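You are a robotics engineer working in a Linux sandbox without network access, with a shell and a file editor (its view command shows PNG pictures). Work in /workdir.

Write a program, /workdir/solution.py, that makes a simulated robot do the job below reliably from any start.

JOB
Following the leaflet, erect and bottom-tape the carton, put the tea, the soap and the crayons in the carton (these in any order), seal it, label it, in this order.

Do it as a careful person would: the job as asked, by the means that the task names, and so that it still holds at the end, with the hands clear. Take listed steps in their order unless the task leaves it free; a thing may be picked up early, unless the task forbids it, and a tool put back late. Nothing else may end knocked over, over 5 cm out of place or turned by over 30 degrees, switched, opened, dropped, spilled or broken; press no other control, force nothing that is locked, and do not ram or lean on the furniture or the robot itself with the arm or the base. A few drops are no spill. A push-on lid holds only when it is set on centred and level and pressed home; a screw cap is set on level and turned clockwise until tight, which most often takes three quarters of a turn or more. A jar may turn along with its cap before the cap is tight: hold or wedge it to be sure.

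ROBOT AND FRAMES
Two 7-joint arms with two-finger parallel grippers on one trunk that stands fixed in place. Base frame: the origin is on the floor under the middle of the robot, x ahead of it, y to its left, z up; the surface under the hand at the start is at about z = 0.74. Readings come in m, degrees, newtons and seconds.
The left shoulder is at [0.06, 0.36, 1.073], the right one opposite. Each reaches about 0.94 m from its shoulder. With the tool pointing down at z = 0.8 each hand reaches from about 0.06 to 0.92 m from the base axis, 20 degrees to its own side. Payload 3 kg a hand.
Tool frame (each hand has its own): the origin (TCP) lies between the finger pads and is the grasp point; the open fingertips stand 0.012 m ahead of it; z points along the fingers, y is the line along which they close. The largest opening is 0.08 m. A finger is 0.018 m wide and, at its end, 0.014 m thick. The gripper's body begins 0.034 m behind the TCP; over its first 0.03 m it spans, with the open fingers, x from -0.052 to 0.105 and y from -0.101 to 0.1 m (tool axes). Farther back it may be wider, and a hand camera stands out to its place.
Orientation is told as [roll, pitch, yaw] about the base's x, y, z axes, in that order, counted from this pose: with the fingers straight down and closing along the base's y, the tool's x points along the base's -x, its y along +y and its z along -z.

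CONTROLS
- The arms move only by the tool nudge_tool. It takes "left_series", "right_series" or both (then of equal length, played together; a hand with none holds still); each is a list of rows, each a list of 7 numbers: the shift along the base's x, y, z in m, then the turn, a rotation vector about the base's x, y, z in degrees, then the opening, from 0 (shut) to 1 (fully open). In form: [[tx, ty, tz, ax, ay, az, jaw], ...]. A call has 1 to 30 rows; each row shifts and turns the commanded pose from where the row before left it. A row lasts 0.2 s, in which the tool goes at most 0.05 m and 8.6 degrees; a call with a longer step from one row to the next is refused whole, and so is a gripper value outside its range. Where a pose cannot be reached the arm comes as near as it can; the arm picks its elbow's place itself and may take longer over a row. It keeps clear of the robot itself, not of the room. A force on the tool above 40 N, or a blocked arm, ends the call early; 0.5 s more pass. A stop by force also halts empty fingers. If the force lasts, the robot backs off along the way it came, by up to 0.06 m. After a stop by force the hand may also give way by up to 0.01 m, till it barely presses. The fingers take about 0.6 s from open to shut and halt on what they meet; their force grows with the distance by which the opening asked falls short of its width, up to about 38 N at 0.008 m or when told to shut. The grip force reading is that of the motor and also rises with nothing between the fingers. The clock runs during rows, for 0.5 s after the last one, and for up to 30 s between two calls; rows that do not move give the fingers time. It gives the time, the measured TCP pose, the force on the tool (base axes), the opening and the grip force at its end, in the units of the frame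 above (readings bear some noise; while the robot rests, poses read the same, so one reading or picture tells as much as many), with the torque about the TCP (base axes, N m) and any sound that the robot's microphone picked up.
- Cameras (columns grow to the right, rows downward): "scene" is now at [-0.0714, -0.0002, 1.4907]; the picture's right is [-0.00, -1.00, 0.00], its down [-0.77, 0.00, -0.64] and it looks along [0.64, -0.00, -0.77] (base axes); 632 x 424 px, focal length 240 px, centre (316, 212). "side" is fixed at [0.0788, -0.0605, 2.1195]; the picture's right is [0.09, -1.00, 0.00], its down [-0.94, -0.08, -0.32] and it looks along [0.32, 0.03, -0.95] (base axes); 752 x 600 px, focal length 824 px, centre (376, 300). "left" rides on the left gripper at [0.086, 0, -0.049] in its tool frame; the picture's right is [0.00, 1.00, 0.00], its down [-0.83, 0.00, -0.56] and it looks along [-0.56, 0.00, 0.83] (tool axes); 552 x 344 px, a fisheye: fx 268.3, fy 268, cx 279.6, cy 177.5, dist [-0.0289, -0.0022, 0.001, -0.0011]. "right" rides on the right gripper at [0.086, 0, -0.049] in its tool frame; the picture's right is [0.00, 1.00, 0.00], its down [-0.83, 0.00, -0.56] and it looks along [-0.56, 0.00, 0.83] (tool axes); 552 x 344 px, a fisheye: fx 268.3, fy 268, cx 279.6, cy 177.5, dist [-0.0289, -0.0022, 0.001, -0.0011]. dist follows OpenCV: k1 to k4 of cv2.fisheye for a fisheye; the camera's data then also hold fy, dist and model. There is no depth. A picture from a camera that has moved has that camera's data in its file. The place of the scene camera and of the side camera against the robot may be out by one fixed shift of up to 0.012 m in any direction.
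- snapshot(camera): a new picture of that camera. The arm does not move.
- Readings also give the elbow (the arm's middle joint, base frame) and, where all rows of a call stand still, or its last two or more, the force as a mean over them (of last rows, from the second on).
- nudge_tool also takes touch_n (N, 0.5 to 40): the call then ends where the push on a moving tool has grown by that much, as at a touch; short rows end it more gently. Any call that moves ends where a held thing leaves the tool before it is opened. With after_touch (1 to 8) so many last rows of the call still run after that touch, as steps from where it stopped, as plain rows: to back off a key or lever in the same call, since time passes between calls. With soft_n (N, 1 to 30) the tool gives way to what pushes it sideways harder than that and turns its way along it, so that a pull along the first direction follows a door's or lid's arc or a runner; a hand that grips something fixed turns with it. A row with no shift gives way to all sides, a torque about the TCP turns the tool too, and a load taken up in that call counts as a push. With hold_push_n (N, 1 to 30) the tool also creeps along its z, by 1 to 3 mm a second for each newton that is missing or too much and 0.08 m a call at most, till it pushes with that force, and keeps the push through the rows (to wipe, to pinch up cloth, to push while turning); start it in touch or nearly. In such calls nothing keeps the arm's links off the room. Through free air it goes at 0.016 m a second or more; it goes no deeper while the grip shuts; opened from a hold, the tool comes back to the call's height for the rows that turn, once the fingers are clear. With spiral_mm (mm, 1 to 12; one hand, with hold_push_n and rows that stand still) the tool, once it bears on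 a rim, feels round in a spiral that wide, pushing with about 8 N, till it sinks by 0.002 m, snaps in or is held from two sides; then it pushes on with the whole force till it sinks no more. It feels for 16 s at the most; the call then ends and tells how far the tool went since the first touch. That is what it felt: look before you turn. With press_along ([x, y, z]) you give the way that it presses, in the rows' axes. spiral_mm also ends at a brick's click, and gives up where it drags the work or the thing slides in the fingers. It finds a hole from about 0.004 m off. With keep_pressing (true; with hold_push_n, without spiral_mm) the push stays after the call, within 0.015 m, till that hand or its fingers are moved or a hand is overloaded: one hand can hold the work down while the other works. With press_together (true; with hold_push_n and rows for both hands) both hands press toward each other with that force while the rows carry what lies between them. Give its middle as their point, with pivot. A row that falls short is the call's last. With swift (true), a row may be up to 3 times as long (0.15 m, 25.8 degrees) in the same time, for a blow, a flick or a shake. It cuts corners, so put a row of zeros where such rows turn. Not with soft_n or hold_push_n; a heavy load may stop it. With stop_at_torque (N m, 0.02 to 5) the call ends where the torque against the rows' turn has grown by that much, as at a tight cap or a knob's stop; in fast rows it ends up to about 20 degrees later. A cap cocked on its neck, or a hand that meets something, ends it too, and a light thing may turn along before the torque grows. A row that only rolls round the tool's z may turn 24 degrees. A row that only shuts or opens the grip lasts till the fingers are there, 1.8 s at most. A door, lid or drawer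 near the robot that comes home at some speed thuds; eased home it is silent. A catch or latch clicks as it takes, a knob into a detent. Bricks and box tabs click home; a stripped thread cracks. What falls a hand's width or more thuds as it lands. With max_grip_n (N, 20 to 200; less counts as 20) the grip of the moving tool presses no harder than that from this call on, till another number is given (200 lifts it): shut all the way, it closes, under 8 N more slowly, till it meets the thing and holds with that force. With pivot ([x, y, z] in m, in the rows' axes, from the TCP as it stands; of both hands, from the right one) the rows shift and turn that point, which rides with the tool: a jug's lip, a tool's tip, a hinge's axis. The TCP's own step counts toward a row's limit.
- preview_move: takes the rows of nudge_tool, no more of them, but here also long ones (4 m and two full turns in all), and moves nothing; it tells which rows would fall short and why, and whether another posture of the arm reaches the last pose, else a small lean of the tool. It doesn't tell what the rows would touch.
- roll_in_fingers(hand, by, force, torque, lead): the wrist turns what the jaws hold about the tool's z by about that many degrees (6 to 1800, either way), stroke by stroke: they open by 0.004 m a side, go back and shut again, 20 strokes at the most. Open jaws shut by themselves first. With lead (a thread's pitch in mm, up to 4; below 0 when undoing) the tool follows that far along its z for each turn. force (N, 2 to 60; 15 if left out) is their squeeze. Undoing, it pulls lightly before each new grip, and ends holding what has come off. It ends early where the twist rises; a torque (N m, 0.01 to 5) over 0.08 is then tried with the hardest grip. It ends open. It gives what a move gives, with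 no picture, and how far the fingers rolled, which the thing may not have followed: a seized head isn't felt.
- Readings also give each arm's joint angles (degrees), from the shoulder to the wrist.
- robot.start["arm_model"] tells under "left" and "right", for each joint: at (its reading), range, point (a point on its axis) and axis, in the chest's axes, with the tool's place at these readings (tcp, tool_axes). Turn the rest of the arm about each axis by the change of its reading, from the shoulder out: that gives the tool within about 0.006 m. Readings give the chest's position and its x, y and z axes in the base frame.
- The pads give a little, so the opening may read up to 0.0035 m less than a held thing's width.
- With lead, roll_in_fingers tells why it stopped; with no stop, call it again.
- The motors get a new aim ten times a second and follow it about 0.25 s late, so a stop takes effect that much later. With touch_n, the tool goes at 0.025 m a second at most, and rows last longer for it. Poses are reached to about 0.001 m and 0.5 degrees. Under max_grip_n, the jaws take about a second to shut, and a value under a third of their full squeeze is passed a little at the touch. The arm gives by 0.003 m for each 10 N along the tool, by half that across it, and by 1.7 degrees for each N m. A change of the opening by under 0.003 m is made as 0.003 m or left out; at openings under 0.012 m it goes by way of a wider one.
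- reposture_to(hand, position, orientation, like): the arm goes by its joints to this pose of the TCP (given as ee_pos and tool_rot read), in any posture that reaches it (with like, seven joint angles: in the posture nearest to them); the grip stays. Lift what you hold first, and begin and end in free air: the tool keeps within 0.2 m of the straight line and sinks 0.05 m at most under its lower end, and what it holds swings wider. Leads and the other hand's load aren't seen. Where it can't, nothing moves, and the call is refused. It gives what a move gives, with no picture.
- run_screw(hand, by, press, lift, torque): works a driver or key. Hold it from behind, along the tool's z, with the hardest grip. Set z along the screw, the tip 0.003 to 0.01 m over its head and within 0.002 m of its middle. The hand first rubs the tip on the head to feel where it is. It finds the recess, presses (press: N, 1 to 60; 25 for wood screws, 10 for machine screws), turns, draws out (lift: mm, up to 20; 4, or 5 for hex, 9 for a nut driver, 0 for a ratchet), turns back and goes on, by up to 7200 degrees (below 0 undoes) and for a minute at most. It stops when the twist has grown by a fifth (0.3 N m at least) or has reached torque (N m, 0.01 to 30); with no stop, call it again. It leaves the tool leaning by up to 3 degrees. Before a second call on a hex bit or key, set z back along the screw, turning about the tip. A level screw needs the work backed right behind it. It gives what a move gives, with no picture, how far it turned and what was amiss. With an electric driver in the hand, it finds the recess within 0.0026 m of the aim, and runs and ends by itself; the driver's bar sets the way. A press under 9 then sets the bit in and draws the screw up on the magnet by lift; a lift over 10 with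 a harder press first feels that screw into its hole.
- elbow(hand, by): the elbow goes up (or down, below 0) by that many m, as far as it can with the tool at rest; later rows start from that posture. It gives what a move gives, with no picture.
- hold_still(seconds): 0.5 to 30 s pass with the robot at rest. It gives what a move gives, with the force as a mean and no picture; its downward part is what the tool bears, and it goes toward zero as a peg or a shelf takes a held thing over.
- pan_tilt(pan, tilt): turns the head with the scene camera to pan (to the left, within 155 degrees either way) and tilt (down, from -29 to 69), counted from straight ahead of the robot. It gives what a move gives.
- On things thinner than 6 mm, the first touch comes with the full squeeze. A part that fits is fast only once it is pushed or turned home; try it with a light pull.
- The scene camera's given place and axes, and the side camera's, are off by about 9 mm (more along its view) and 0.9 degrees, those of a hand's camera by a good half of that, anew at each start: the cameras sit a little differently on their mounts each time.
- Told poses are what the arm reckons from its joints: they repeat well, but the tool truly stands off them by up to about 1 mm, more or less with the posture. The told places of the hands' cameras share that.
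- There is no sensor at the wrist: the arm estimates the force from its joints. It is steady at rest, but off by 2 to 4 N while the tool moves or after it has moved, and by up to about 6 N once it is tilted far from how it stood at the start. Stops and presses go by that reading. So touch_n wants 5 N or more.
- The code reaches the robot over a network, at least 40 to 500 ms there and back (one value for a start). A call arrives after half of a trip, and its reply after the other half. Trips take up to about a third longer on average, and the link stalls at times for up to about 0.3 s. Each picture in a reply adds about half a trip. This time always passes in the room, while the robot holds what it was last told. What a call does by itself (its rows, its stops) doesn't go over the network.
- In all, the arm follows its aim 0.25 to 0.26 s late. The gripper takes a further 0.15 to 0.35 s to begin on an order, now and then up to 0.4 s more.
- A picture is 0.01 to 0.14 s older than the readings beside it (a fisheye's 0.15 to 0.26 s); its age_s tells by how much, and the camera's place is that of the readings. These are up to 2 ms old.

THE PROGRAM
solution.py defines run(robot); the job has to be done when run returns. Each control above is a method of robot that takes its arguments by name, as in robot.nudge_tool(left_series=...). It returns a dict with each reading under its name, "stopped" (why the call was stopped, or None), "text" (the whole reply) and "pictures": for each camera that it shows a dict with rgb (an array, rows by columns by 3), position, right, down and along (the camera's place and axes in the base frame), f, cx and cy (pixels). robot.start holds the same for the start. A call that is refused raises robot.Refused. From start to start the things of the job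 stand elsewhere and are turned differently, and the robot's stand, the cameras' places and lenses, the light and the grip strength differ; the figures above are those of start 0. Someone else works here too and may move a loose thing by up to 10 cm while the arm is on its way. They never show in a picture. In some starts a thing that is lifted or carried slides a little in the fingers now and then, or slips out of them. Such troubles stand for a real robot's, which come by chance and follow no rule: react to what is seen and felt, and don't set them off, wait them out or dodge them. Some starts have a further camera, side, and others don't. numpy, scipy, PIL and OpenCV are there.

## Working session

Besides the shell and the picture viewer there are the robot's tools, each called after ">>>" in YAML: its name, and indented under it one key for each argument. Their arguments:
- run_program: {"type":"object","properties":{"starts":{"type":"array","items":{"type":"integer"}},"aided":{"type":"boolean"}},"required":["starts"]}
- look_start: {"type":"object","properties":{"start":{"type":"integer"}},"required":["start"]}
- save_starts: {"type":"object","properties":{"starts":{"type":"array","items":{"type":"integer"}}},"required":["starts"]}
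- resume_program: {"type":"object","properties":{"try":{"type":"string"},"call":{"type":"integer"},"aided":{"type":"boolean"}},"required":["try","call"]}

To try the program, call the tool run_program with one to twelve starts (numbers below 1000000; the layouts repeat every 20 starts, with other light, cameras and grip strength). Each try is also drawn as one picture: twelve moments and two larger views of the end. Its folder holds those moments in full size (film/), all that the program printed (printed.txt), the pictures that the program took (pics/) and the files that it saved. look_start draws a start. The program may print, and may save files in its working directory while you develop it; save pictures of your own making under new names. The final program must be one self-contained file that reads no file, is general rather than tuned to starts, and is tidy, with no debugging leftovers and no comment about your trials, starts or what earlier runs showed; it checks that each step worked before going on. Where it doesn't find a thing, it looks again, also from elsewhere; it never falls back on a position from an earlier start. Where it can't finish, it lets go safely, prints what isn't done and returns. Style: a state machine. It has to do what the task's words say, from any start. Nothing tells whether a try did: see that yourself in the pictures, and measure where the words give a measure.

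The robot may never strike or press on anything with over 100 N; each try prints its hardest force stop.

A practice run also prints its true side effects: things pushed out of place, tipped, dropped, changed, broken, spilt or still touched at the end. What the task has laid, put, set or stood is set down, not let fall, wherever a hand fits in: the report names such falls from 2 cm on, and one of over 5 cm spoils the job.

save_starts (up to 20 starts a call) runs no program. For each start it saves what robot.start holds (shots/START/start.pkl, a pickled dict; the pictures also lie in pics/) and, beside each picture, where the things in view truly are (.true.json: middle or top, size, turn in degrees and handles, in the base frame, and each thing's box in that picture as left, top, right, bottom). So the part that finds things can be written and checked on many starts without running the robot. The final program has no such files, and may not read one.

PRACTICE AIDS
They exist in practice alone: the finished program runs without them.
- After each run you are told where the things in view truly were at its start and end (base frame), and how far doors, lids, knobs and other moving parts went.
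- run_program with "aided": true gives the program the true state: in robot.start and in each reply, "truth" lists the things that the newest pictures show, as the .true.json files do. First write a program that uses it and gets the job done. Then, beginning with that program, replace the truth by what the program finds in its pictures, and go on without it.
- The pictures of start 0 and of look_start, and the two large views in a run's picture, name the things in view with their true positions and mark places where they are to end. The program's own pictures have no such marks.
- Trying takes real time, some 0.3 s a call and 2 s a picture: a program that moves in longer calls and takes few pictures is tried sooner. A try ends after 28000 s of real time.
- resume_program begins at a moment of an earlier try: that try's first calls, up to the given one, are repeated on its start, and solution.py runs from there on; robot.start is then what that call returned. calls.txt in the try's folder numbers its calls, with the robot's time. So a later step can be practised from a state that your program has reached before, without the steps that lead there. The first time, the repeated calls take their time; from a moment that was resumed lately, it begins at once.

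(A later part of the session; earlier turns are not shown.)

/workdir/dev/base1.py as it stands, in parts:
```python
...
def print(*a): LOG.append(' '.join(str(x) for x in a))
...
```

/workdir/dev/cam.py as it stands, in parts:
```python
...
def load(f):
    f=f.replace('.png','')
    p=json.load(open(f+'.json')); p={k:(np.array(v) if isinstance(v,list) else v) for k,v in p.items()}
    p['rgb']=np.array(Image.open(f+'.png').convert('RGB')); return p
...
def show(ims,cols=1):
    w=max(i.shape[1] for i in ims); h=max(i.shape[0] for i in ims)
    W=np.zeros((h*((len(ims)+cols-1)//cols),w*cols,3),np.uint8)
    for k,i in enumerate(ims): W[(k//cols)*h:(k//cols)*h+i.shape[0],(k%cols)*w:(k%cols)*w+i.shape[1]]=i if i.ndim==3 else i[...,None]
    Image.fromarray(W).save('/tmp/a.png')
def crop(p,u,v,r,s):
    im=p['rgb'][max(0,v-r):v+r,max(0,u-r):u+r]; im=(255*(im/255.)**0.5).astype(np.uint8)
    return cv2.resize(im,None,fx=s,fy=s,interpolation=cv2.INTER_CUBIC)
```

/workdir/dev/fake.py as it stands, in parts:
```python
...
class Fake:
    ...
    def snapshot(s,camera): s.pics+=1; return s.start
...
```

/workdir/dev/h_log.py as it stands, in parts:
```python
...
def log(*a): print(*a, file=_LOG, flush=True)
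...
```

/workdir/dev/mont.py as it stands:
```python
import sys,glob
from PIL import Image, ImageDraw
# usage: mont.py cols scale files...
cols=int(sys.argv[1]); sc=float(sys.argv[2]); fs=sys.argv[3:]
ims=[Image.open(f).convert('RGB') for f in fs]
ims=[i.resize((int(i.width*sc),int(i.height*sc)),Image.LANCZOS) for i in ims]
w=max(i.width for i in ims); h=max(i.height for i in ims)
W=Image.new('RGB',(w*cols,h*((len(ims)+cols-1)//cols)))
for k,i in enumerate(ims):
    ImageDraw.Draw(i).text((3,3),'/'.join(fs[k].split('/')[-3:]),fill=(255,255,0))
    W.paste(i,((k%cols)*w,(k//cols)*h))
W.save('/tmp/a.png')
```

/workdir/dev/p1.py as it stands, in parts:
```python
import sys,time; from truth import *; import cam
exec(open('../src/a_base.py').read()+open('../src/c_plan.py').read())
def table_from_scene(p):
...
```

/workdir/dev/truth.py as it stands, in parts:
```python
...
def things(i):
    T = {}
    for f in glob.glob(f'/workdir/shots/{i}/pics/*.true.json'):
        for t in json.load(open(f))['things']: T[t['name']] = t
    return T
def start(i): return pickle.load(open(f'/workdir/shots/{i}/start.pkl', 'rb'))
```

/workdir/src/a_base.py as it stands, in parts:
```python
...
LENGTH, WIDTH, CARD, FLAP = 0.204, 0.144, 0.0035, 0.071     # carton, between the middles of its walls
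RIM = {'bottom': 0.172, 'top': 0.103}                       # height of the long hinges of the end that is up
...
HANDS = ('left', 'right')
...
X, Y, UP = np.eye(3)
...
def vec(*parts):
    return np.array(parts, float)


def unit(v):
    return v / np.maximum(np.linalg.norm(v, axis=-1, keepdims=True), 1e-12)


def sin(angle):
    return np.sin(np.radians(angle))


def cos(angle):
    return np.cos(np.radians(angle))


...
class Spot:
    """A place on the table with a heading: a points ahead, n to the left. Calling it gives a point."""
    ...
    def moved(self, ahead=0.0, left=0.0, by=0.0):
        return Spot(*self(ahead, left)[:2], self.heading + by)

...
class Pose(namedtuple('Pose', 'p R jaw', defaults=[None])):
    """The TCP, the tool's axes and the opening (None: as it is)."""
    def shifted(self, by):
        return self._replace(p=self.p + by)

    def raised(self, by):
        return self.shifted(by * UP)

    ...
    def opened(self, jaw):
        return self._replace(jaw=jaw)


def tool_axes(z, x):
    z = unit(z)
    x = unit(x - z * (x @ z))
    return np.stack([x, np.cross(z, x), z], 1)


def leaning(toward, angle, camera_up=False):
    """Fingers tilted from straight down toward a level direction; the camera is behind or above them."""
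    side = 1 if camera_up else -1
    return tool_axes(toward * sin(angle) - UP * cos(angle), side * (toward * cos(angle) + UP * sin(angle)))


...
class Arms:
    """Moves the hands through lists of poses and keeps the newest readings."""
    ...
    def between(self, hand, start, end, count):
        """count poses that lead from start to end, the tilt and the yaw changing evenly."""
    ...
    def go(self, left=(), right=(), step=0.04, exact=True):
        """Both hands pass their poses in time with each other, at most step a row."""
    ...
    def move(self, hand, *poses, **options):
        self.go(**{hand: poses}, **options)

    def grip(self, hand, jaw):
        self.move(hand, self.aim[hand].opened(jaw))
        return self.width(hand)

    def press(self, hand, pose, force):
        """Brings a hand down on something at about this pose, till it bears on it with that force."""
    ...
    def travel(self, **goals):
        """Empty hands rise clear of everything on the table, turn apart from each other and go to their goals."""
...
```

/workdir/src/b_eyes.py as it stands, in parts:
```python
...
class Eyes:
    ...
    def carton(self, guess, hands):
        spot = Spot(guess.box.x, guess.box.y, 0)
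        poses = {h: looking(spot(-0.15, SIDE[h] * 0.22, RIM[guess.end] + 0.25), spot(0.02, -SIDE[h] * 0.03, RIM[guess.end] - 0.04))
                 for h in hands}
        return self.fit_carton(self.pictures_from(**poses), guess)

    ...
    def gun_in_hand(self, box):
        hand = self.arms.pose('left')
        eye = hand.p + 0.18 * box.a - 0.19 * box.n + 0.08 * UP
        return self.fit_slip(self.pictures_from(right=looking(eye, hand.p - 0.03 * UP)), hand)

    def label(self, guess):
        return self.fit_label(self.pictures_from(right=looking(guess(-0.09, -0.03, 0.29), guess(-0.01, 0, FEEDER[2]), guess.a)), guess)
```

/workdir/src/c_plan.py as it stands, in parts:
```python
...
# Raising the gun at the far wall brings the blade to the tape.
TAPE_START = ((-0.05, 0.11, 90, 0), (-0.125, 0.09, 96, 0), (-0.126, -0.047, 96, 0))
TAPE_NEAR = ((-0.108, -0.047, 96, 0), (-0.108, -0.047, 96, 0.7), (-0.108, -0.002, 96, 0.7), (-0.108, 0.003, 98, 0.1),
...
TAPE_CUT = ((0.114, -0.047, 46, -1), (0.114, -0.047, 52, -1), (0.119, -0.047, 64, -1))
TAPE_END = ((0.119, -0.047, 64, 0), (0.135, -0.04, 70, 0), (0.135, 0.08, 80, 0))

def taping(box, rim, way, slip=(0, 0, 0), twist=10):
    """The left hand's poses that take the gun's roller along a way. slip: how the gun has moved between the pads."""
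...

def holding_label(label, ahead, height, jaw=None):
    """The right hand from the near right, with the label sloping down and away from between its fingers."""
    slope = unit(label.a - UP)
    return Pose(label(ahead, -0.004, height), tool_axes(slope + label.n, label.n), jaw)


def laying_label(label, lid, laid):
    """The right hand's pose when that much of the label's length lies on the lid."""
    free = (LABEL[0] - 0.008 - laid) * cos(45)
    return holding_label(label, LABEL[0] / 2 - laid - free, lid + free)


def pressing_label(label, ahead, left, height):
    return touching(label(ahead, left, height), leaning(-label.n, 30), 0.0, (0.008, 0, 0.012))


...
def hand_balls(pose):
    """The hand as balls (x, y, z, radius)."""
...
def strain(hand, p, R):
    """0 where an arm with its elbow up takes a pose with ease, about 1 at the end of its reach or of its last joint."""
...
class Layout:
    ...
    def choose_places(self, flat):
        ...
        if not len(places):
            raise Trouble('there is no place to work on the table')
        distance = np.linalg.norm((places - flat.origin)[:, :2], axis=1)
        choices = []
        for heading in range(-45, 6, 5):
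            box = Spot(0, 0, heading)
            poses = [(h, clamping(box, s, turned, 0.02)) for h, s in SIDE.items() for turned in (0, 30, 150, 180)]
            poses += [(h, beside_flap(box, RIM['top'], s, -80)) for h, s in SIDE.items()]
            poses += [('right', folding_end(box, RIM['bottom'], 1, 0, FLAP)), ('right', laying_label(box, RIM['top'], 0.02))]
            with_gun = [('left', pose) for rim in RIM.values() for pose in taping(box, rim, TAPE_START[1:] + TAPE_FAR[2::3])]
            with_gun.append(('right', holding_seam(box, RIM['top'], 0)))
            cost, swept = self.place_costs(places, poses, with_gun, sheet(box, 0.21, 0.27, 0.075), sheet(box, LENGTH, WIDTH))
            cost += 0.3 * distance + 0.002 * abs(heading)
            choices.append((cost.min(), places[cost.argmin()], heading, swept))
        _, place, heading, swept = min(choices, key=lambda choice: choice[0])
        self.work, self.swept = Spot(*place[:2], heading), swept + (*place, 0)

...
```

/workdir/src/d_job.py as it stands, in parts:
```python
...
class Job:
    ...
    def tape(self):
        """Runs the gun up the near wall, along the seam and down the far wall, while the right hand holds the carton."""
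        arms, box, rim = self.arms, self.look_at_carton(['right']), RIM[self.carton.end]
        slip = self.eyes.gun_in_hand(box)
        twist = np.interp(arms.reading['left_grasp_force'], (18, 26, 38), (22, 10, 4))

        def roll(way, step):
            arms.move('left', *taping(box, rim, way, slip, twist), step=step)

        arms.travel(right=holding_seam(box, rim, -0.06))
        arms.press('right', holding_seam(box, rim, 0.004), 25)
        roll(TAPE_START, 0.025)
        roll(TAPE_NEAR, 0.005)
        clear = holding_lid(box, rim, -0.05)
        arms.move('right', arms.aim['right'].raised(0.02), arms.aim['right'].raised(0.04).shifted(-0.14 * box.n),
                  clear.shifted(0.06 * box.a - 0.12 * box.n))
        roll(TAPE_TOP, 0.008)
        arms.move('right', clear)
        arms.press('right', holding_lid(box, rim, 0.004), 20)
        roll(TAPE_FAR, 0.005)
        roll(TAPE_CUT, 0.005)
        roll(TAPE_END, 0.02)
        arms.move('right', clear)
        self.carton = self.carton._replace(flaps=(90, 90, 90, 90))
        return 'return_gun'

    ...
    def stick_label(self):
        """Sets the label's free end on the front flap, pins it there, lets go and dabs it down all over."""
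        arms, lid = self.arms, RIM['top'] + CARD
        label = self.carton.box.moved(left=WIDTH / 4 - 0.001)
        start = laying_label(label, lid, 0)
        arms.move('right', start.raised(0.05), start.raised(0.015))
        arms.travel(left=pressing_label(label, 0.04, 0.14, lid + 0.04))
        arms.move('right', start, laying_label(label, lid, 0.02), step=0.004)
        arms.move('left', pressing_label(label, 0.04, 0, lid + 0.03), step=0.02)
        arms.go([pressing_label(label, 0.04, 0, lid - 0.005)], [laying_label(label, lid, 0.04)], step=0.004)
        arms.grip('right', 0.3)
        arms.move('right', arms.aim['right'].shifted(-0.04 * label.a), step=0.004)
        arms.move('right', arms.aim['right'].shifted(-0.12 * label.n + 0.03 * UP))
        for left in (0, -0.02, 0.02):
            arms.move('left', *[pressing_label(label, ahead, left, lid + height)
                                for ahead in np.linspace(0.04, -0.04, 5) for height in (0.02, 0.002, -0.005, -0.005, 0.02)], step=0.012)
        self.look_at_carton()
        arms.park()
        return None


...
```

>>> resume_program:
  try: "057_start3"
  call: 344
  aided: true

```text
start 3: the program ran to its end; ended at 847 s after 28 calls; force stops 1, the hardest at 40 N; side effects: return label is still touched; soap was let fall 2 cm into its place; picture: runs/058_start3/film.png
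truly, at the start (base frame, m): tea middle [0.534, -0.035, 0.77], turned 101.0 degrees; carton inside top [0.445, 0.25, 0.813], turned -90.0 degrees; soap middle [0.355, -0.08, 0.757], turned -178.0 degrees; crayons middle [0.459, -0.301, 0.754], turned 99.0 degrees; return waybill middle [0.565, -0.19, 0.815], turned -90.0 degrees; label feeder middle [0.591, -0.19, 0.777], turned -90.0 degrees; carton left wall middle [0.49, 0.28, 0.748], turned to 2.0 degrees (shut 90.0, open 0.0); carton left bottom flap middle [0.408, 0.28, 0.748], turned to 0.0 degrees (shut 90.0, open 0.0); carton front bottom flap middle [0.404, 0.25, 0.742], turned to 0.0 degrees (shut 90.0, open 0.0); carton left top flap middle [0.572, 0.28, 0.748], turned to 0.0 degrees (shut 90.0, open 0.0); carton front top flap middle [0.576, 0.25, 0.742], turned to 0.0 degrees (shut 90.0, open 0.0); carton back wall middle [0.49, 0.11, 0.751], turned to 178.0 degrees (shut 90.0, open 0.0); carton back bottom flap middle [0.404, 0.11, 0.751], turned to 0.0 degrees (shut 90.0, open 0.0); carton back top flap middle [0.576, 0.11, 0.751], turned to 0.0 degrees (shut 90.0, open 0.0); carton right wall middle [0.49, 0.08, 0.744], turned to 2.0 degrees (shut 90.0, open 0.0); carton right bottom flap middle [0.408, 0.08, 0.744], turned to -0.0 degrees (shut 90.0, open 0.0)
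truly, at the end (base frame, m): carton middle [0.473, 0.252, 0.792], turned -19.0 degrees; return waybill middle [0.466, 0.211, 0.861], turned -110.0 degrees; carton front top flap middle [0.462, 0.218, 0.843], turned to 90.2 degrees (shut 90.0, open 0.0); carton right top flap middle [0.515, 0.16, 0.839], turned to 89.9 degrees (shut 90.0, open 0.0); carton left top flap middle [0.391, 0.206, 0.839], turned to 89.9 degrees (shut 90.0, open 0.0); carton back top flap middle [0.444, 0.148, 0.843], turned to 90.2 degrees (shut 90.0, open 0.0); carton left wall middle [0.356, 0.216, 0.792], turned to 87.5 degrees (shut 90.0, open 0.0); carton back wall middle [0.432, 0.114, 0.792], turned to 92.5 degrees (shut 90.0, open 0.0); red tape gun middle [0.543, 0.504, 0.769], turned 10.0 degrees; leaflet middle [0.869, 0.18, 0.873], turned -90.0 degrees; label feeder middle [0.591, -0.19, 0.777], turned -90.0 degrees
truly, parts that move: carton left wall turns from 90 (shut) to 0 (open) degrees: 2 at the start, 2 to 87.6 on the way, 87.5 at the end; carton left bottom flap turns from 90 (shut) to 0 (open) degrees: 0 at the start, 0 to 0 on the way, 0 at the end; carton front bottom flap turns from 90 (shut) to 0 (open) degrees: 0 at the start, 0 to 0 on the way, 0 at the end; carton left top flap turns from 90 (shut) to 0 (open) degrees: 0 at the start, 0 to 90 on the way, 89.9 at the end; carton front top flap turns from 90 (shut) to 0 (open) degrees: 0 at the start, 0 to 90.4 on the way, 90.2 at the end; carton back wall turns from 90 (shut) to 0 (open) degrees: 178 at the start, 92.4 to 178 on the way, 92.5 at the end; carton back bottom flap turns from 90 (shut) to 0 (open) degrees: 0 at the start, 0 to 90 on the way, 90 at the end; carton back top flap turns from 90 (shut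) to 0 (open) degrees: 0 at the start, 0 to 90.3 on the way, 90.2 at the end
291 stick_label <run_path>.Trouble: stopped in row 8 (left hand): the force on the tool passed its limit at 40 N (the readings are from after the stop) (hand on the other arm); the commanded pose is now the measured
```

```bash
cd /workdir && bash L; ls runs/058*/pics/*.png;  python3 dev/mont.py 2 1 $(ls runs/058*/pics/*[tt].png | tail -n +2)
```

```text
/workdir/runs/058_start3
== return_gun @263
264 run+3 t772 R F-1,2,0 w24.2 
265 return_gun+2 t779 L F-1,-1,-1 w22.0 
266 return_gun+2 t780 L F0,-1,-3 w21.8 
267 return_gun+3 t783 L F-3,-1,5 w22.0 
268 return_gun+4 t784 L F0,0,1 w44.0 
269 return_gun+5 t786 L F0,0,1 w44.0 
270 pictures_from+3 t792 L F-1,-1,1 w80.0 R F-2,0,2 w79.6 
   see carton ((0.452, 0.182) heading -18.9, 92.5, (90.0, 90.0, 90.2, 90.3), 'top')
273 pictures_from+3 t797 L F-1,0,1 w80.0 R F0,1,1 w79.6 
== take_label @275
276 take_label+3 t801 L F-1,-2,1 w80.0 
277 take_label+3 repos t806 L F0,-1,1 w80.0 R F0,1,0 w79.6 
278 pictures_from+3 t811 R F-1,0,2 w79.6 
   see label (0.565, -0.190) heading 0.0
280 take_label+6 t816 R F-3,2,2 w39.6 
281 take_label+7 t818 R F-4,1,0 w39.8 
282 take_label+8 t820 R F-2,1,11 w4.4 
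283 take_label+9 t824 R F-2,2,3 w0.4 
284 take_label+10 t825 R F-1,1,2 w0.4 
== stick_label @284
285 stick_label+5 t830 R F-1,1,1 w0.4 
286 stick_label+6 t836 L F0,-1,2 w0.0 
287 stick_label+7 t838 R F-3,1,2 w0.4 
288 stick_label+8 t840 L F0,0,2 w0.0 
289 stick_label+9 t843 L F-9,1,25 w0.0 R F7,2,-1 w0.4 
290 stick_label+10 t845 R F-4,2,-14 w20.4 
291 stick_label+11 t847 R F0,0,-1 w24.4 stopped in row 8 (left hand): the force on the tool passed its limit at 40 N (the readings are from after the stop) (hand on the other arm); the comma
<run_path>.Trouble: stopped in row 8 (left hand): the force on the tool passed its limit at 40 N (the readings are from after the stop) (hand on the other arm); the commanded pose is now the

real 85 cpu 1
runs/058_start3/pics/401_scene.png
runs/058_start3/pics/409_left.png
runs/058_start3/pics/410_right.png
runs/058_start3/pics/412_left.png
runs/058_start3/pics/413_right.png
runs/058_start3/pics/417_right.png
```

View /tmp/a.png

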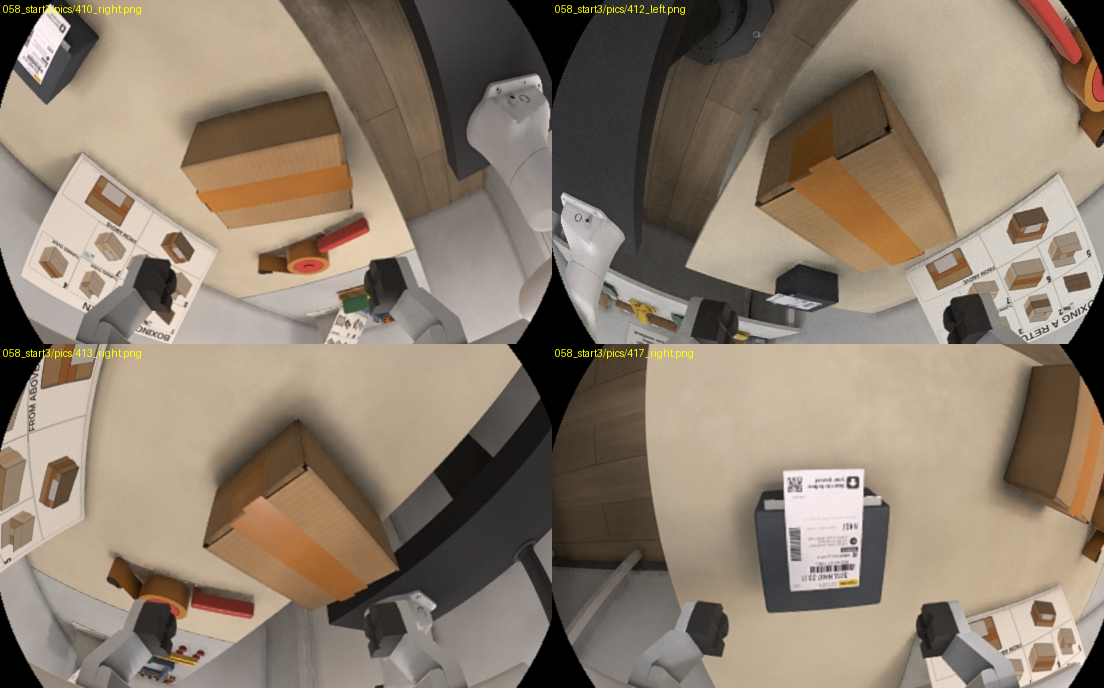

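```bash
cd /workdir/dev && python3 - <<'E'
import cam
a=cam.load('../runs/058_start3/pics/412_left'); b=cam.load('../runs/058_start3/pics/413_right'); c=cam.load('../runs/058_start3/pics/410_right')
cam.show([cam.crop(a,275,150,85,3),cam.crop(b,260,150,85,3),cam.crop(c,335,180,42,6),cam.crop(c,210,195,42,6)],2)
E
```

```text
(no output)
```

View /tmp/a.png

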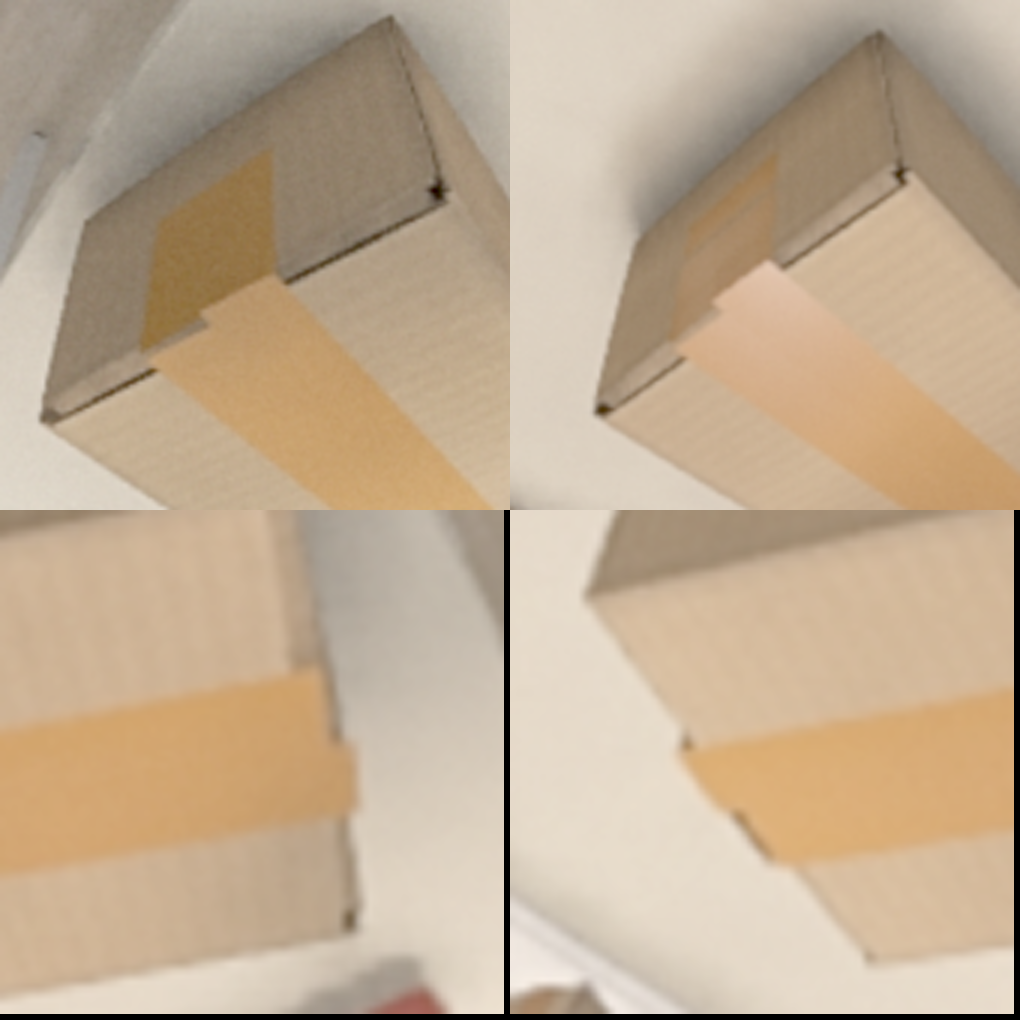

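```bash
cd /workdir && ls runs/058*/film; python3 - <<'E'
from PIL import Image
im=Image.open('/workdir/runs/058_start3/film.png'); im.crop((0,400,1280,1000)).save('/tmp/a.png')
E
grep -l -i "label\|waybill" dev/e*.py | xargs tail -n 30
```

```text
00_682s.png
01_682s.png
02_719s.png
03_719s.png
04_758s.png
05_758s.png
06_770s.png
07_770s.png
08_811s.png
09_811s.png
10_847s.png
11_847s.png
def main(b):
    lab = V(0.665, -0.24, 0.815); a = X; n = Y
    u = unit(a + n); R = tool(u * cosd(30) - UP * sind(30), np.cross(UP, u)); p = lab - 0.046 * a - 0.023 * n
    yup = R[:, 1] * np.sign(R[2, 1])
    def show(t): b.snap('right'); b.rep(t, ['right']); w = b.T['return waybill']; print('    ', w['centre'], w['yaw'], w['tilt'], w['foot_top_z'], w['size'])
    b.go(right=[(V(0.55, -0.3, 1.0), rpy(0, 0, -45), 0.35), (p - 0.05 * u + 0.12 * UP, R)]); print(b.last['right_joint angles'])
    b.move('right', p - 0.04 * u + 0.004 * UP); show('pre')
    b.move('right', p + 0.004 * UP, step=0.01); show('in')
    b.move('right', p + 0.016 * UP, step=0.004); show('lift')
    b.move('right', jaw=0.0); show('shut')
    b.move('right', p + 0.03 * UP, step=0.004); show('up')
    b.move('right', p + 0.045 * UP - 0.02 * a, step=0.004); show('up')
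    b.move('right', p + 0.1 * UP - 0.04 * a, step=0.01); show('up')
    b.snap('scene'); b.snap('side')
```

View /tmp/a.png

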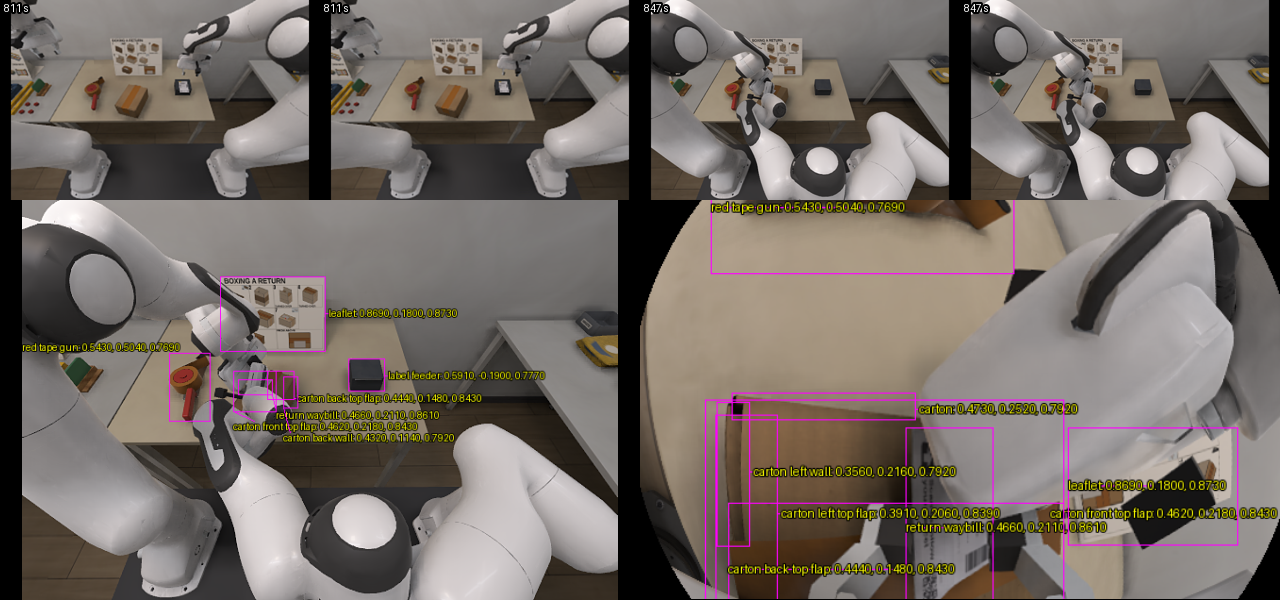

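```bash
cd /workdir && Q=1 bash L 058 276 | cut -c1-140; cat dev/kin.py | head -70; ls -d runs/*; grep -l "pre" runs/*/printed.txt | head; cat $(grep -l "^pre\| pre" runs/*/printed.txt | tail -1) | head -30
```

```text
/workdir/runs/058_start3
276 take_label+3 t801 L F-1,-2,1 w80.0 q-118,45,117,115,-25,102,8 
277 take_label+3 repos t806 L F0,-1,1 w80.0 q0,-15,-21,117,0,94,-20 R F0,1,0 w79.6 q16,26,26,98,-2,56,-78 
278 pictures_from+3 t811 R F-1,0,2 w79.6 q-2,8,15,124,10,60,6 
   see label (0.565, -0.190) heading 0.0
280 take_label+6 t816 R F-3,2,2 w39.6 q1,16,9,149,128,49,-44 
281 take_label+7 t818 R F-4,1,0 w39.8 q-1,18,11,144,125,46,-40 
282 take_label+8 t820 R F-2,1,11 w4.4 q-1,18,11,144,125,47,-41 
283 take_label+9 t824 R F-2,2,3 w0.4 q-1,5,12,147,119,42,-28 
284 take_label+10 t825 R F-1,1,2 w0.4 q0,-4,13,149,112,40,-16 
== stick_label @284
285 stick_label+5 t830 R F-1,1,1 w0.4 q-56,-70,111,105,136,10,59 
286 stick_label+6 t836 L F0,-1,2 w0.0 q16,13,-22,129,38,59,-140 
287 stick_label+7 t838 R F-3,1,2 w0.4 q-55,-75,112,104,140,10,59 
288 stick_label+8 t840 L F0,0,2 w0.0 q24,8,-12,138,45,47,-132 
289 stick_label+9 t843 L F-9,1,25 w0.0 q28,12,-16,137,48,47,-134 R F7,2,-1 w0.4 q-57,-73,114,103,138,10,60 
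290 stick_label+10 t845 R F-4,2,-14 w20.4 q-56,-74,114,103,139,11,60 
291 stick_label+11 t847 R F0,0,-1 w24.4 q-55,-75,115,103,140,8,61 stopped in row 8 (left hand): the force on the tool passed its limit at 40
<run_path>.Trouble: stopped in row 8 (left hand): the force on the tool passed its limit at 40 N (the readings are from after the stop) (han

real 85 cpu 1
import numpy as np, pickle, cv2
from scipy.spatial.transform import Rotation as Rot
def axis_turn(a, t):
    K = np.array([[0, -a[2], a[1]], [a[2], 0, -a[0]], [-a[1], a[0], 0]])
    return np.eye(3) + np.sin(t) * K + (1 - np.cos(t)) * K @ K
def hand_spheres(width):
    S = []
    for y in (-0.08, -0.055, -0.028, 0, 0.028, 0.055, 0.08):
        S += [(0, y, -0.056, 0.023), (0, y * 0.95, -0.087, 0.026)]
    S += [(-0.032, 0, -0.063, 0.027), (0.09, 0, -0.068, 0.022), (0.055, 0, -0.085, 0.012), (0, 0, -0.135, 0.046), (0, 0, -0.18, 0.046), (0, 0, -0.235, 0.05)]
    for s in (-1, 1):
        S += [(0, s * (width / 2 + 0.007), 0.003, 0.009), (0, s * (width / 2 + 0.016), -0.022, 0.011)]
    return np.array(S)
class Kin:
    def __init__(s, start, h):
        m = start['arm_model'][h]; c = np.array(start['chest position'])
        s.q0 = np.array(m['at']); s.lim = np.array(m['range']); s.P = np.array(m['point']) + c
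        s.A = np.array(m['axis']); s.A /= np.linalg.norm(s.A, axis=1, keepdims=True)
        s.tcp = np.array(m['tcp']) + c; s.R = Rot.from_matrix(np.array(m['tool_axes']).T).as_matrix(); s.h = h
    def fk(s, q):
        R = np.eye(3); t = np.zeros(3); P = []; A = []
        for p, a, d in zip(s.P, s.A, np.radians(q - s.q0)):
            P.append(R @ p + t); A.append(R @ a); Q = axis_turn(a, d)
            t = t + R @ (p - Q @ p); R = R @ Q
        return R @ s.tcp + t, R @ s.R, np.array(P), np.array(A)
    def ik(s, q, p, R, n=30):
        q = np.array(q, float)
        for _ in range(n):
            p1, R1, P, A = s.fk(q)
            e = np.r_[p - p1, 0.3 * Rot.from_matrix(R @ R1.T).as_rotvec()]
            if np.linalg.norm(e) < 2e-4: break
            J = np.c_[np.cross(A, p1 - P), 0.3 * A].T
            w = np.ones(7)
            for _ in range(3):
                Jw = J * w; dq = np.degrees(w * (Jw.T @ np.linalg.solve(Jw @ Jw.T + 1e-4 * np.eye(6), e)))
                dq *= min(1, 12 / np.abs(dq).max())
                out = ((q + dq < s.lim[:, 0]) | (q + dq > s.lim[:, 1])) & (w > 0.5)
                if not out.any(): break
                w[out] = 0.02
            q = np.clip(q + dq, s.lim[:, 0], s.lim[:, 1])
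        return q, np.linalg.norm(e)
    def spheres(s, q, width=0.0):
        p, R, P, A = s.fk(np.array(q, float))
        H = hand_spheres(width); S = [np.c_[H[:, :3] @ R.T + p, H[:, 3]]]
        S.append([[*(p + R @ np.array([0, y, -0.135])), 0.022] for y in (-0.08, -0.055, 0.055, 0.08)])
        f = A[4] * np.sign(A[4] @ (P[4] - P[3])); a6 = A[5] * (1 if s.h == 'right' else -1); W = P[4]
        L = [(W, 0.052), (W + 0.045 * a6, 0.052), (W + 0.08 * a6, 0.05), (W + 0.08 * a6 - 0.06 * f, 0.04), (W + 0.07 * a6 - 0.12 * f, 0.04), (W + 0.035 * a6 - 0.18 * f, 0.05),
             (W - 0.23 * f, 0.06), (W - 0.3 * f, 0.06), (P[3] + 0.05 * A[3], 0.065), (P[3] - 0.05 * A[3], 0.065), ((W + p - R[:, 2] * 0.207) / 2, 0.05)]
        L += [(P[1] + (P[2] - P[1]) * k, 0.065) for k in (0.25, 0.5, 0.75)] + [(P[1] + A[1] * k, 0.07) for k in (-0.06, 0.06)]
        S.append([[*c, r] for c, r in L])
        return np.vstack(S)
def gap(S1, S2):
    D = np.linalg.norm(S1[:, None, :3] - S2[None, :, :3], axis=2) - S1[:, None, 3] - S2[None, :, 3]
    return D.min()
if __name__ == '__main__':
    from cam import *
    ims = []
    for i, c in ((5, 'side'), (2, 'side'), (0, 'scene'), (16, 'side')):
        st = pickle.load(open(f'../shots/{i}/start.pkl', 'rb')); pic = st['pictures'][c]; im = pic['rgb'].copy()
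        for h in ('left', 'right'):
            k = Kin(st, h)
            for S in k.spheres(st[h + '_joint angles'], 0.08):
                z = (S[:3] - pic['position']) @ pic['along']
                if z > 0.1: cv2.circle(im, tuple(map(int, project(pic, S[:3]))), int(S[3] * pic['f'] / z), (255, 0, 0), 1)
        ims.append(im)
    show(ims, 2)
runs/002_start10
runs/003_start10
runs/004_start10
runs/005_start10
runs/006_start10
runs/007_start10
runs/008_start10
runs/009_start14
runs/010_start14
runs/011_start14
runs/012_start10
runs/013_start10
runs/014_start10
runs/015_start10
runs/016_start10
runs/017_start10
runs/018_start10
runs/019_start10
runs/020_start10
runs/021_start10
runs/022_start10
runs/023_start10
runs/024_start10
runs/025_start10
runs/026_start10
runs/027_start10
runs/028_start10
runs/029_start10
runs/030_start10
runs/031_start10
runs/032_start10
runs/033_start10
runs/034_start10
runs/035_start10
runs/036_start10
runs/037_start10
runs/038_start10
runs/039_start10
runs/040_start10
runs/041_start10
runs/042_start10
runs/043_start10
runs/044_start10
runs/045_start10
runs/046_start10
runs/047_start10
runs/047_start3
runs/048_start3
runs/049_start3
runs/050_start3
runs/051_start3
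runs/052_start3
runs/053_start3
runs/054_start3
runs/055_start3
runs/056_start3
runs/057_start3
runs/058_start3
```

```bash
cd /workdir/dev && cat > k2.py <<'E'
from p1 import *; import kin as K
st=start(3); k={h:K.Kin(st,h) for h in HANDS}; print(k['right'].lim.tolist())
class A(Arms):
    def __init__(s): pass
arms=A()
def follow(h,poses):
    q=k[h].q0.copy(); cur=Pose(*k[h].fk(q)[:2]); worst=0
    for P in poses:
        for p in arms.between(h,cur,P,25):
            q[2]*=0.93; q,e=k[h].ik(q,p.p,p.R); worst=max(worst,e)
        cur=P
    return q,e,worst
def hold(label,ahead,height,side,cam,lat=1.0,sl=45):
    slope=label.a*cos(sl)-UP*sin(sl)
    return Pose(label(ahead,0,height),tool_axes(slope+side*lat*label.n,cam*label.n))
if __name__=='__main__':
  for lat in (1,0.5):
   for cam_ in (1,-1):
    print('lat',lat,'cam',cam_)
    for i in (1,2,3,7,8,12,16,17,19):
        T=things(i); lab=Spot(*T['return waybill']['centre'][:2],T['return waybill']['yaw']+90)
        P=hold(lab,-0.07,0.085,-1,cam_,lat); q,e,w=follow('right',[P.raised(0.15),P]); 
        box=Spot(0.45,0.18,-20); l2=box.moved(left=0.035,by=180); P2=hold(l2,-0.03,0.15,-1,cam_,lat); q2,e2,w2=follow('right',[P.raised(0.15),P,P.raised(0.15),P2.raised(0.1),P2])
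        print(i,lab,q.round().astype(int),round(w*1000),f'{strain("right",P.p,P.R):.1f}','|',q2.round().astype(int),round(w2*1000), round(hand_balls(P.opened(0.5))[:,2:].dot([1,-1]).min()-0.74,3))
E
python3 k2.py
```

```text
[[-164.0, 164.0], [-99.0, 99.0], [-164.0, 164.0], [6.0, 174.0], [-164.0, 164.0], [-33.0, 179.0], [-209.0, 119.0]]
lat 1 cam 1
1 (0.541, -0.240) heading -29.0 [119  99 -77 132  56  70 119] 96 0.0 | [ 54  37 -11 102  94  54 -76] 96 0.033
2 (0.513, -0.205) heading 21.0 [-58 -71 127 157  52  -3 119] 0 0.0 | [  8  47  45 104  62  27 -69] 0 0.033
3 (0.565, -0.190) heading 0.0 [-52 -99 112 138  62  44 119] 17 0.0 | [-76 -93  96 108 152 105 -50] 17 0.033
7 (0.566, -0.345) heading 19.0 [-96 -64 130 159  31 -33 119] 5 0.0 | [ 33  37  14 102  83  43 -75] 5 0.033
8 (0.538, -0.064) heading -18.0 [123  99 -82 117  52  77 119] 122 0.0 | [ 54  37 -12 102  94  54 -76] 122 0.033
12 (0.665, -0.240) heading 0.0 [106  97 -68 127  56  33 119] 0 0.0 | [ 49  37  -5 102  91  51 -76] 0 0.033
16 (0.504, -0.304) heading -24.0 [-53 -99 111 145  62  61 119] 60 0.0 | [-76 -92  96 108 151 104 -50] 60 0.033
17 (0.507, -0.213) heading -12.0 [-46 -99 110 142  61  59 119] 55 0.0 | [-76 -92  96 108 151 104 -50] 55 0.033
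19 (0.496, -0.146) heading -18.0 [132  99 -77 133  56  71 119] 99 0.0 | [ 55  37 -12 102  94  54 -76] 99 0.033
lat 1 cam -1
1 (0.541, -0.240) heading -29.0 [ 36  29   2 125 -50  76  33] 0 0.0 | [ 40  37   6 102  87  47 104] 0 0.033
2 (0.513, -0.205) heading 21.0 [  29   14    7  153 -104   58   40] 0 0.0 | [ 42  37   3 102  88  48 104] 0 0.033
3 (0.565, -0.190) heading 0.0 [ 36  24   3 135 -76  64  31] 0 0.0 | [ 40  37   6 102  87  47 104] 0 0.033
7 (0.566, -0.345) heading 19.0 [   7   14    3  153 -128   52   42] 0 0.0 | [ 42  37   3 102  88  48 104] 0 0.033
8 (0.538, -0.064) heading -18.0 [ 50  39   4 106 -47  84  28] 0 0.0 | [ 40  37   5 102  87  47 104] 0 0.033
12 (0.665, -0.240) heading 0.0 [ 26  30   0 125 -84  60  25] 0 0.0 | [ 38  37   8 102  86  46 104] 0 0.033
16 (0.504, -0.304) heading -24.0 [ 31  21   2 141 -60  69  37] 0 0.0 | [ 40  37   5 102  87  47 104] 0 0.033
17 (0.507, -0.213) heading -12.0 [ 39  23   4 138 -62  69  35] 0 0.0 | [ 41  37   5 102  87  47 104] 0 0.033
19 (0.496, -0.146) heading -18.0 [ 46  29   4 125 -50  77  34] 0 0.0 | [ 41  37   5 102  87  47 104] 0 0.033
lat 0.5 cam 1
1 (0.541, -0.240) heading -29.0 [-54 -99 108 140  72  56 119] 48 0.0 | [-86 -99  87  95 145 119 -45] 48 0.041
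2 (0.513, -0.205) heading 21.0 [-81 -48 131 164  29 -33 119] 14 0.0 | [ 31  42  15  93  54  53 -53] 14 0.041
3 (0.565, -0.190) heading 0.0 [-66 -66 122 147  53   4 119] 0 0.0 | [-86 -93  90  94 138 116 -48] 0 0.041
7 (0.566, -0.345) heading 19.0 [-105  -45  122  161    4  -33  117] 61 0.0 | [ 37  41   8  93  58  56 -55] 61 0.041
8 (0.538, -0.064) heading -18.0 [130  99 -78 127  68  60 119] 76 0.0 | [ 51  41 -11  92  69  64 -58] 76 0.041
12 (0.665, -0.240) heading 0.0 [ 89  62 -56 138  37  -6 119] 0 0.0 | [ 45  41  -3  92  65  60 -57] 0 0.041
16 (0.504, -0.304) heading -24.0 [-46 -99 117 151  79  50 119] 10 0.0 | [-86 -97  88  95 143 118 -46] 10 0.041
17 (0.507, -0.213) heading -12.0 [-39 -99 116 148  78  47 119] 3 0.0 | [-86 -98  87  95 144 118 -45] 3 0.041
19 (0.496, -0.146) heading -18.0 [-41 -99 108 141  72  57 119] 53 0.0 | [-86 -99  87  95 145 119 -45] 53 0.041
lat 0.5 cam -1
1 (0.541, -0.240) heading -29.0 [ 33  20   2 137 -66  58  40] 0 0.0 | [ 76  51 -45  91  90  80 119] 51 0.041
2 (0.513, -0.205) heading 21.0 [  18    9    8  156 -130   41   50] 0 0.0 | [ 76  51 -45  91  90  80 119] 58 0.041
3 (0.565, -0.190) heading 0.0 [ 28  17   4 143 -96  47  40] 0 0.0 | [ 76  51 -45  91  90  80 119] 51 0.041
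7 (0.566, -0.345) heading 19.0 [   0   11    1  152 -156   35   57] 0 0.0 | [ 76  51 -45  91  90  80 119] 60 0.041
8 (0.538, -0.064) heading -18.0 [ 48  30   4 121 -59  64  34] 0 0.0 | [ 76  51 -45  91  90  80 119] 61 0.041
12 (0.665, -0.240) heading 0.0 [  19   24    0  131 -103   40   34] 0 0.0 | [ 76  51 -45  91  90  80 119] 63 0.041
16 (0.504, -0.304) heading -24.0 [ 25  12   3 151 -79  53  45] 0 0.0 | [ 76  51 -45  91  90  80 119] 64 0.041
17 (0.507, -0.213) heading -12.0 [ 33  14   5 148 -81  53  43] 0 0.0 | [ 76  51 -45  91  90  80 119] 52 0.041
19 (0.496, -0.146) heading -18.0 [ 43  20   5 138 -65  59  41] 0 0.0 | [ 76  51 -45  91  90  80 119] 51 0.041
```

```bash
cd /workdir && python3 - <<'E'
s=open('src/c_plan.py').read()
a=s.index("def holding_label"); b=s.index("def laying_label")
s=s[:a]+'''def holding_label(label, ahead, height, jaw=None):
    """The right hand from behind and left of the label, which slopes down and ahead from between its fingers."""
    return Pose(label(ahead, 0.004, height), tool_axes(unit(label.a - UP) - label.n, -label.n), jaw)


'''+s[b:]
s=s.replace("leaning(-label.n, 30), 0.0, (0.008, 0, 0.012))","leaning(label.n, 45), 0.0, (0.008, 0, 0.012))")
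a=s.index("TAPE_START = "); b=s.index("TAPE_END = ")
s=s[:a]+'''TAPE_START = ((-0.05, 0.11, 90, 0), (-0.125, 0.09, 96, 0), (-0.125, -0.054, 96, 0))
TAPE_NEAR = ((-0.108, -0.049, 96, 0), (-0.108, -0.039, 96, 0.7), (-0.108, 0.003, 96, 0.7))
TAPE_CORNER = ((-0.108, 0.007, 98, 0.1), (-0.106, 0.018, 100, 0), (-0.1, 0.027, 102, 0), (-0.092, 0.026, 103, 0))
TAPE_LAND = ((-0.091, 0.013, 103, 0), (-0.045, 0.013, 112, 0))
TAPE_TOP = ((-0.02, 0.013, 102, 0), (0.0, 0.013, 90, 0), (0.05, 0.012, 70, 0), (0.1, 0.009, 55, 0))
TAPE_FAR = ((0.107, 0.012, 50, 0), (0.119, 0.012, 40, 0), (0.122, -0.003, 32, 0), (0.114, -0.005, 32, 0),
            (0.114, -0.012, 32, -1), (0.114, -0.047, 34, -1))
TAPE_CUT = ((0.114, -0.047, 46, -1), (0.114, -0.047, 52, -1), (0.119, -0.047, 64, -1))
'''+s[b:]
s=s.replace("('right', laying_label(box, RIM['top'], 0.02))","('right', laying_label(box.moved(0, 0.035, 180), RIM['top'], 0.02))")
open('src/c_plan.py','w').write(s)
s=open('src/d_job.py').read()
s=s.replace("""        slip = self.eyes.gun_in_hand(box)
        twist = np.interp(arms.reading['left_grasp_force'], (18, 26, 38), (22, 10, 4))
""","""        slip = vec(*self.eyes.gun_in_hand(box))
        twist = np.interp(arms.reading['left_grasp_force'], (20, 38), (22, 15))
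""")
s=s.replace("""        roll(TAPE_NEAR, 0.005)
""","""        roll(TAPE_NEAR, 0.005)
        slip[0] += 0.00027 * twist                      # twisting lets the handle slide down between the pads
        roll(TAPE_CORNER, 0.005)
        landing = taping(box, rim, TAPE_LAND, slip)[0]
        arms.press('left', landing.raised(0.005), 8)
        slip[0] += arms.aim['left'].p[2] - landing.p[2]
        roll(TAPE_LAND, 0.005)
""")
a=s.index("        label = self.carton.box.moved(left=WIDTH"); b=s.index("        for left in (0, -0.02, 0.02)")
s=s[:a]+'''        label = self.carton.box.moved(0, WIDTH / 4 - 0.001, 180)
        start = laying_label(label, lid, 0)
        arms.travel(left=pressing_label(label, 0.04, -0.16, lid + 0.04))
        arms.move('right', start.raised(0.05), start.raised(0.015))
        arms.move('right', start, laying_label(label, lid, 0.02), step=0.004)
        arms.move('left', pressing_label(label, 0.04, -0.012, lid + 0.03), step=0.02)
        arms.go([pressing_label(label, 0.04, -0.012, lid - 0.002)], [laying_label(label, lid, 0.04)], step=0.004)
        arms.grip('right', 0.25)
        arms.move('right', arms.aim['right'].shifted(-0.04 * label.a), step=0.004)
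        arms.move('right', arms.aim['right'].shifted(0.14 * label.n + 0.03 * UP))
'''+s[b:]
s=s.replace("(0.02, 0.002, -0.005, -0.005, 0.02)], step=0.012)","(0.02, 0.003, -0.002, -0.002, 0.02)], step=0.012)")
open('src/d_job.py','w').write(s)
E
cat > dev/x5.py <<'E'
_c2 = Arms.call
def _more(self, control, **k):
    _c2(self, control, **k)
    if 'label' in _where2():
        self.robot.snapshot('right'); w = _T['return waybill']; log('   >', w['centre'], w['yaw'], w['tilt'], w['foot_top_z'], w['size'])
        if 'stick' in _where2(): self.robot.snapshot('left')
def _where2():
    f = _sys._getframe(2)
    while f and not f.f_code.co_qualname.startswith(('Job', 'Eyes')): f = f.f_back
    return f.f_code.co_name if f and f.f_lineno - f.f_code.co_firstlineno > 5 else ''
Arms.call = _more
E
(cd dev && python3 fake.py $(seq 0 19) | tr ';' '\n' | grep -o "^[0-9].*\|[a-z]*_label.*" )
./B truth resume=58_3@275 extra=dev/x5.py
```

```text
Traceback (most recent call last):
  File "/workdir/dev/fake.py", line 44, in <module>
    f=Fake(i); f.job=Job(f); f.job.run(); print(i,L.work,'stand',L.stand.origin[:2].round(2),f.n,f.rows,f.pics,'\n   ','; '.join(f.out))
                             ~~~~~~~~~^^
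  File "<string>", line 667, in run
  File "<string>", line 863, in tape
  File "<string>", line 248, in press
Trouble: there is nothing under the right hand
```

>>> resume_program:
  try: "058_start3"
  call: 356
  aided: true

```text
start 3: the program ran to its end; ended at 911 s after 64 calls; force stops 0; side effects: soap was let fall 2 cm into its place; picture: runs/059_start3/film.png
truly, at the start (base frame, m): tea middle [0.534, -0.035, 0.77], turned 101.0 degrees; carton inside top [0.445, 0.25, 0.813], turned -90.0 degrees; soap middle [0.355, -0.08, 0.757], turned -178.0 degrees; crayons middle [0.459, -0.301, 0.754], turned 99.0 degrees; return waybill middle [0.565, -0.19, 0.815], turned -90.0 degrees; label feeder middle [0.591, -0.19, 0.777], turned -90.0 degrees; carton left wall middle [0.49, 0.28, 0.748], turned to 2.0 degrees (shut 90.0, open 0.0); carton left bottom flap middle [0.408, 0.28, 0.748], turned to 0.0 degrees (shut 90.0, open 0.0); carton front bottom flap middle [0.404, 0.25, 0.742], turned to 0.0 degrees (shut 90.0, open 0.0); carton left top flap middle [0.572, 0.28, 0.748], turned to 0.0 degrees (shut 90.0, open 0.0); carton front top flap middle [0.576, 0.25, 0.742], turned to 0.0 degrees (shut 90.0, open 0.0); carton back wall middle [0.49, 0.11, 0.751], turned to 178.0 degrees (shut 90.0, open 0.0); carton back bottom flap middle [0.404, 0.11, 0.751], turned to 0.0 degrees (shut 90.0, open 0.0); carton back top flap middle [0.576, 0.11, 0.751], turned to 0.0 degrees (shut 90.0, open 0.0); carton right wall middle [0.49, 0.08, 0.744], turned to 2.0 degrees (shut 90.0, open 0.0); carton right bottom flap middle [0.408, 0.08, 0.744], turned to -0.0 degrees (shut 90.0, open 0.0)
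truly, at the end (base frame, m): carton middle [0.473, 0.252, 0.792], turned -19.0 degrees; return waybill middle [0.454, 0.216, 0.845], turned 74.0 degrees; red tape gun middle [0.543, 0.504, 0.769], turned 10.0 degrees; label feeder middle [0.591, -0.19, 0.777], turned -90.0 degrees; carton front top flap middle [0.461, 0.218, 0.843], turned to 90.2 degrees (shut 90.0, open 0.0)
truly, parts that move: carton left wall turns from 90 (shut) to 0 (open) degrees: 2 at the start, 2 to 87.5 on the way, 87.5 at the end; carton left bottom flap turns from 90 (shut) to 0 (open) degrees: 0 at the start, 0 to 0 on the way, 0 at the end; carton front bottom flap turns from 90 (shut) to 0 (open) degrees: 0 at the start, 0 to 90 on the way, 90 at the end; carton left top flap turns from 90 (shut) to 0 (open) degrees: 0 at the start, 0 to 90 on the way, 89.8 at the end; carton front top flap turns from 90 (shut) to 0 (open) degrees: 0 at the start, 0 to 90.2 on the way, 90.2 at the end; carton back wall turns from 90 (shut) to 0 (open) degrees: 178 at the start, 92.5 to 178 on the way, 92.5 at the end; carton back bottom flap turns from 90 (shut) to 0 (open) degrees: 0 at the start, 0 to 0 on the way, 0 at the end; carton back top flap turns from 90 (shut) to 0 (open) degrees: 0 at the start, 0 to 90.3 on the way, 90.1 at the end
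```

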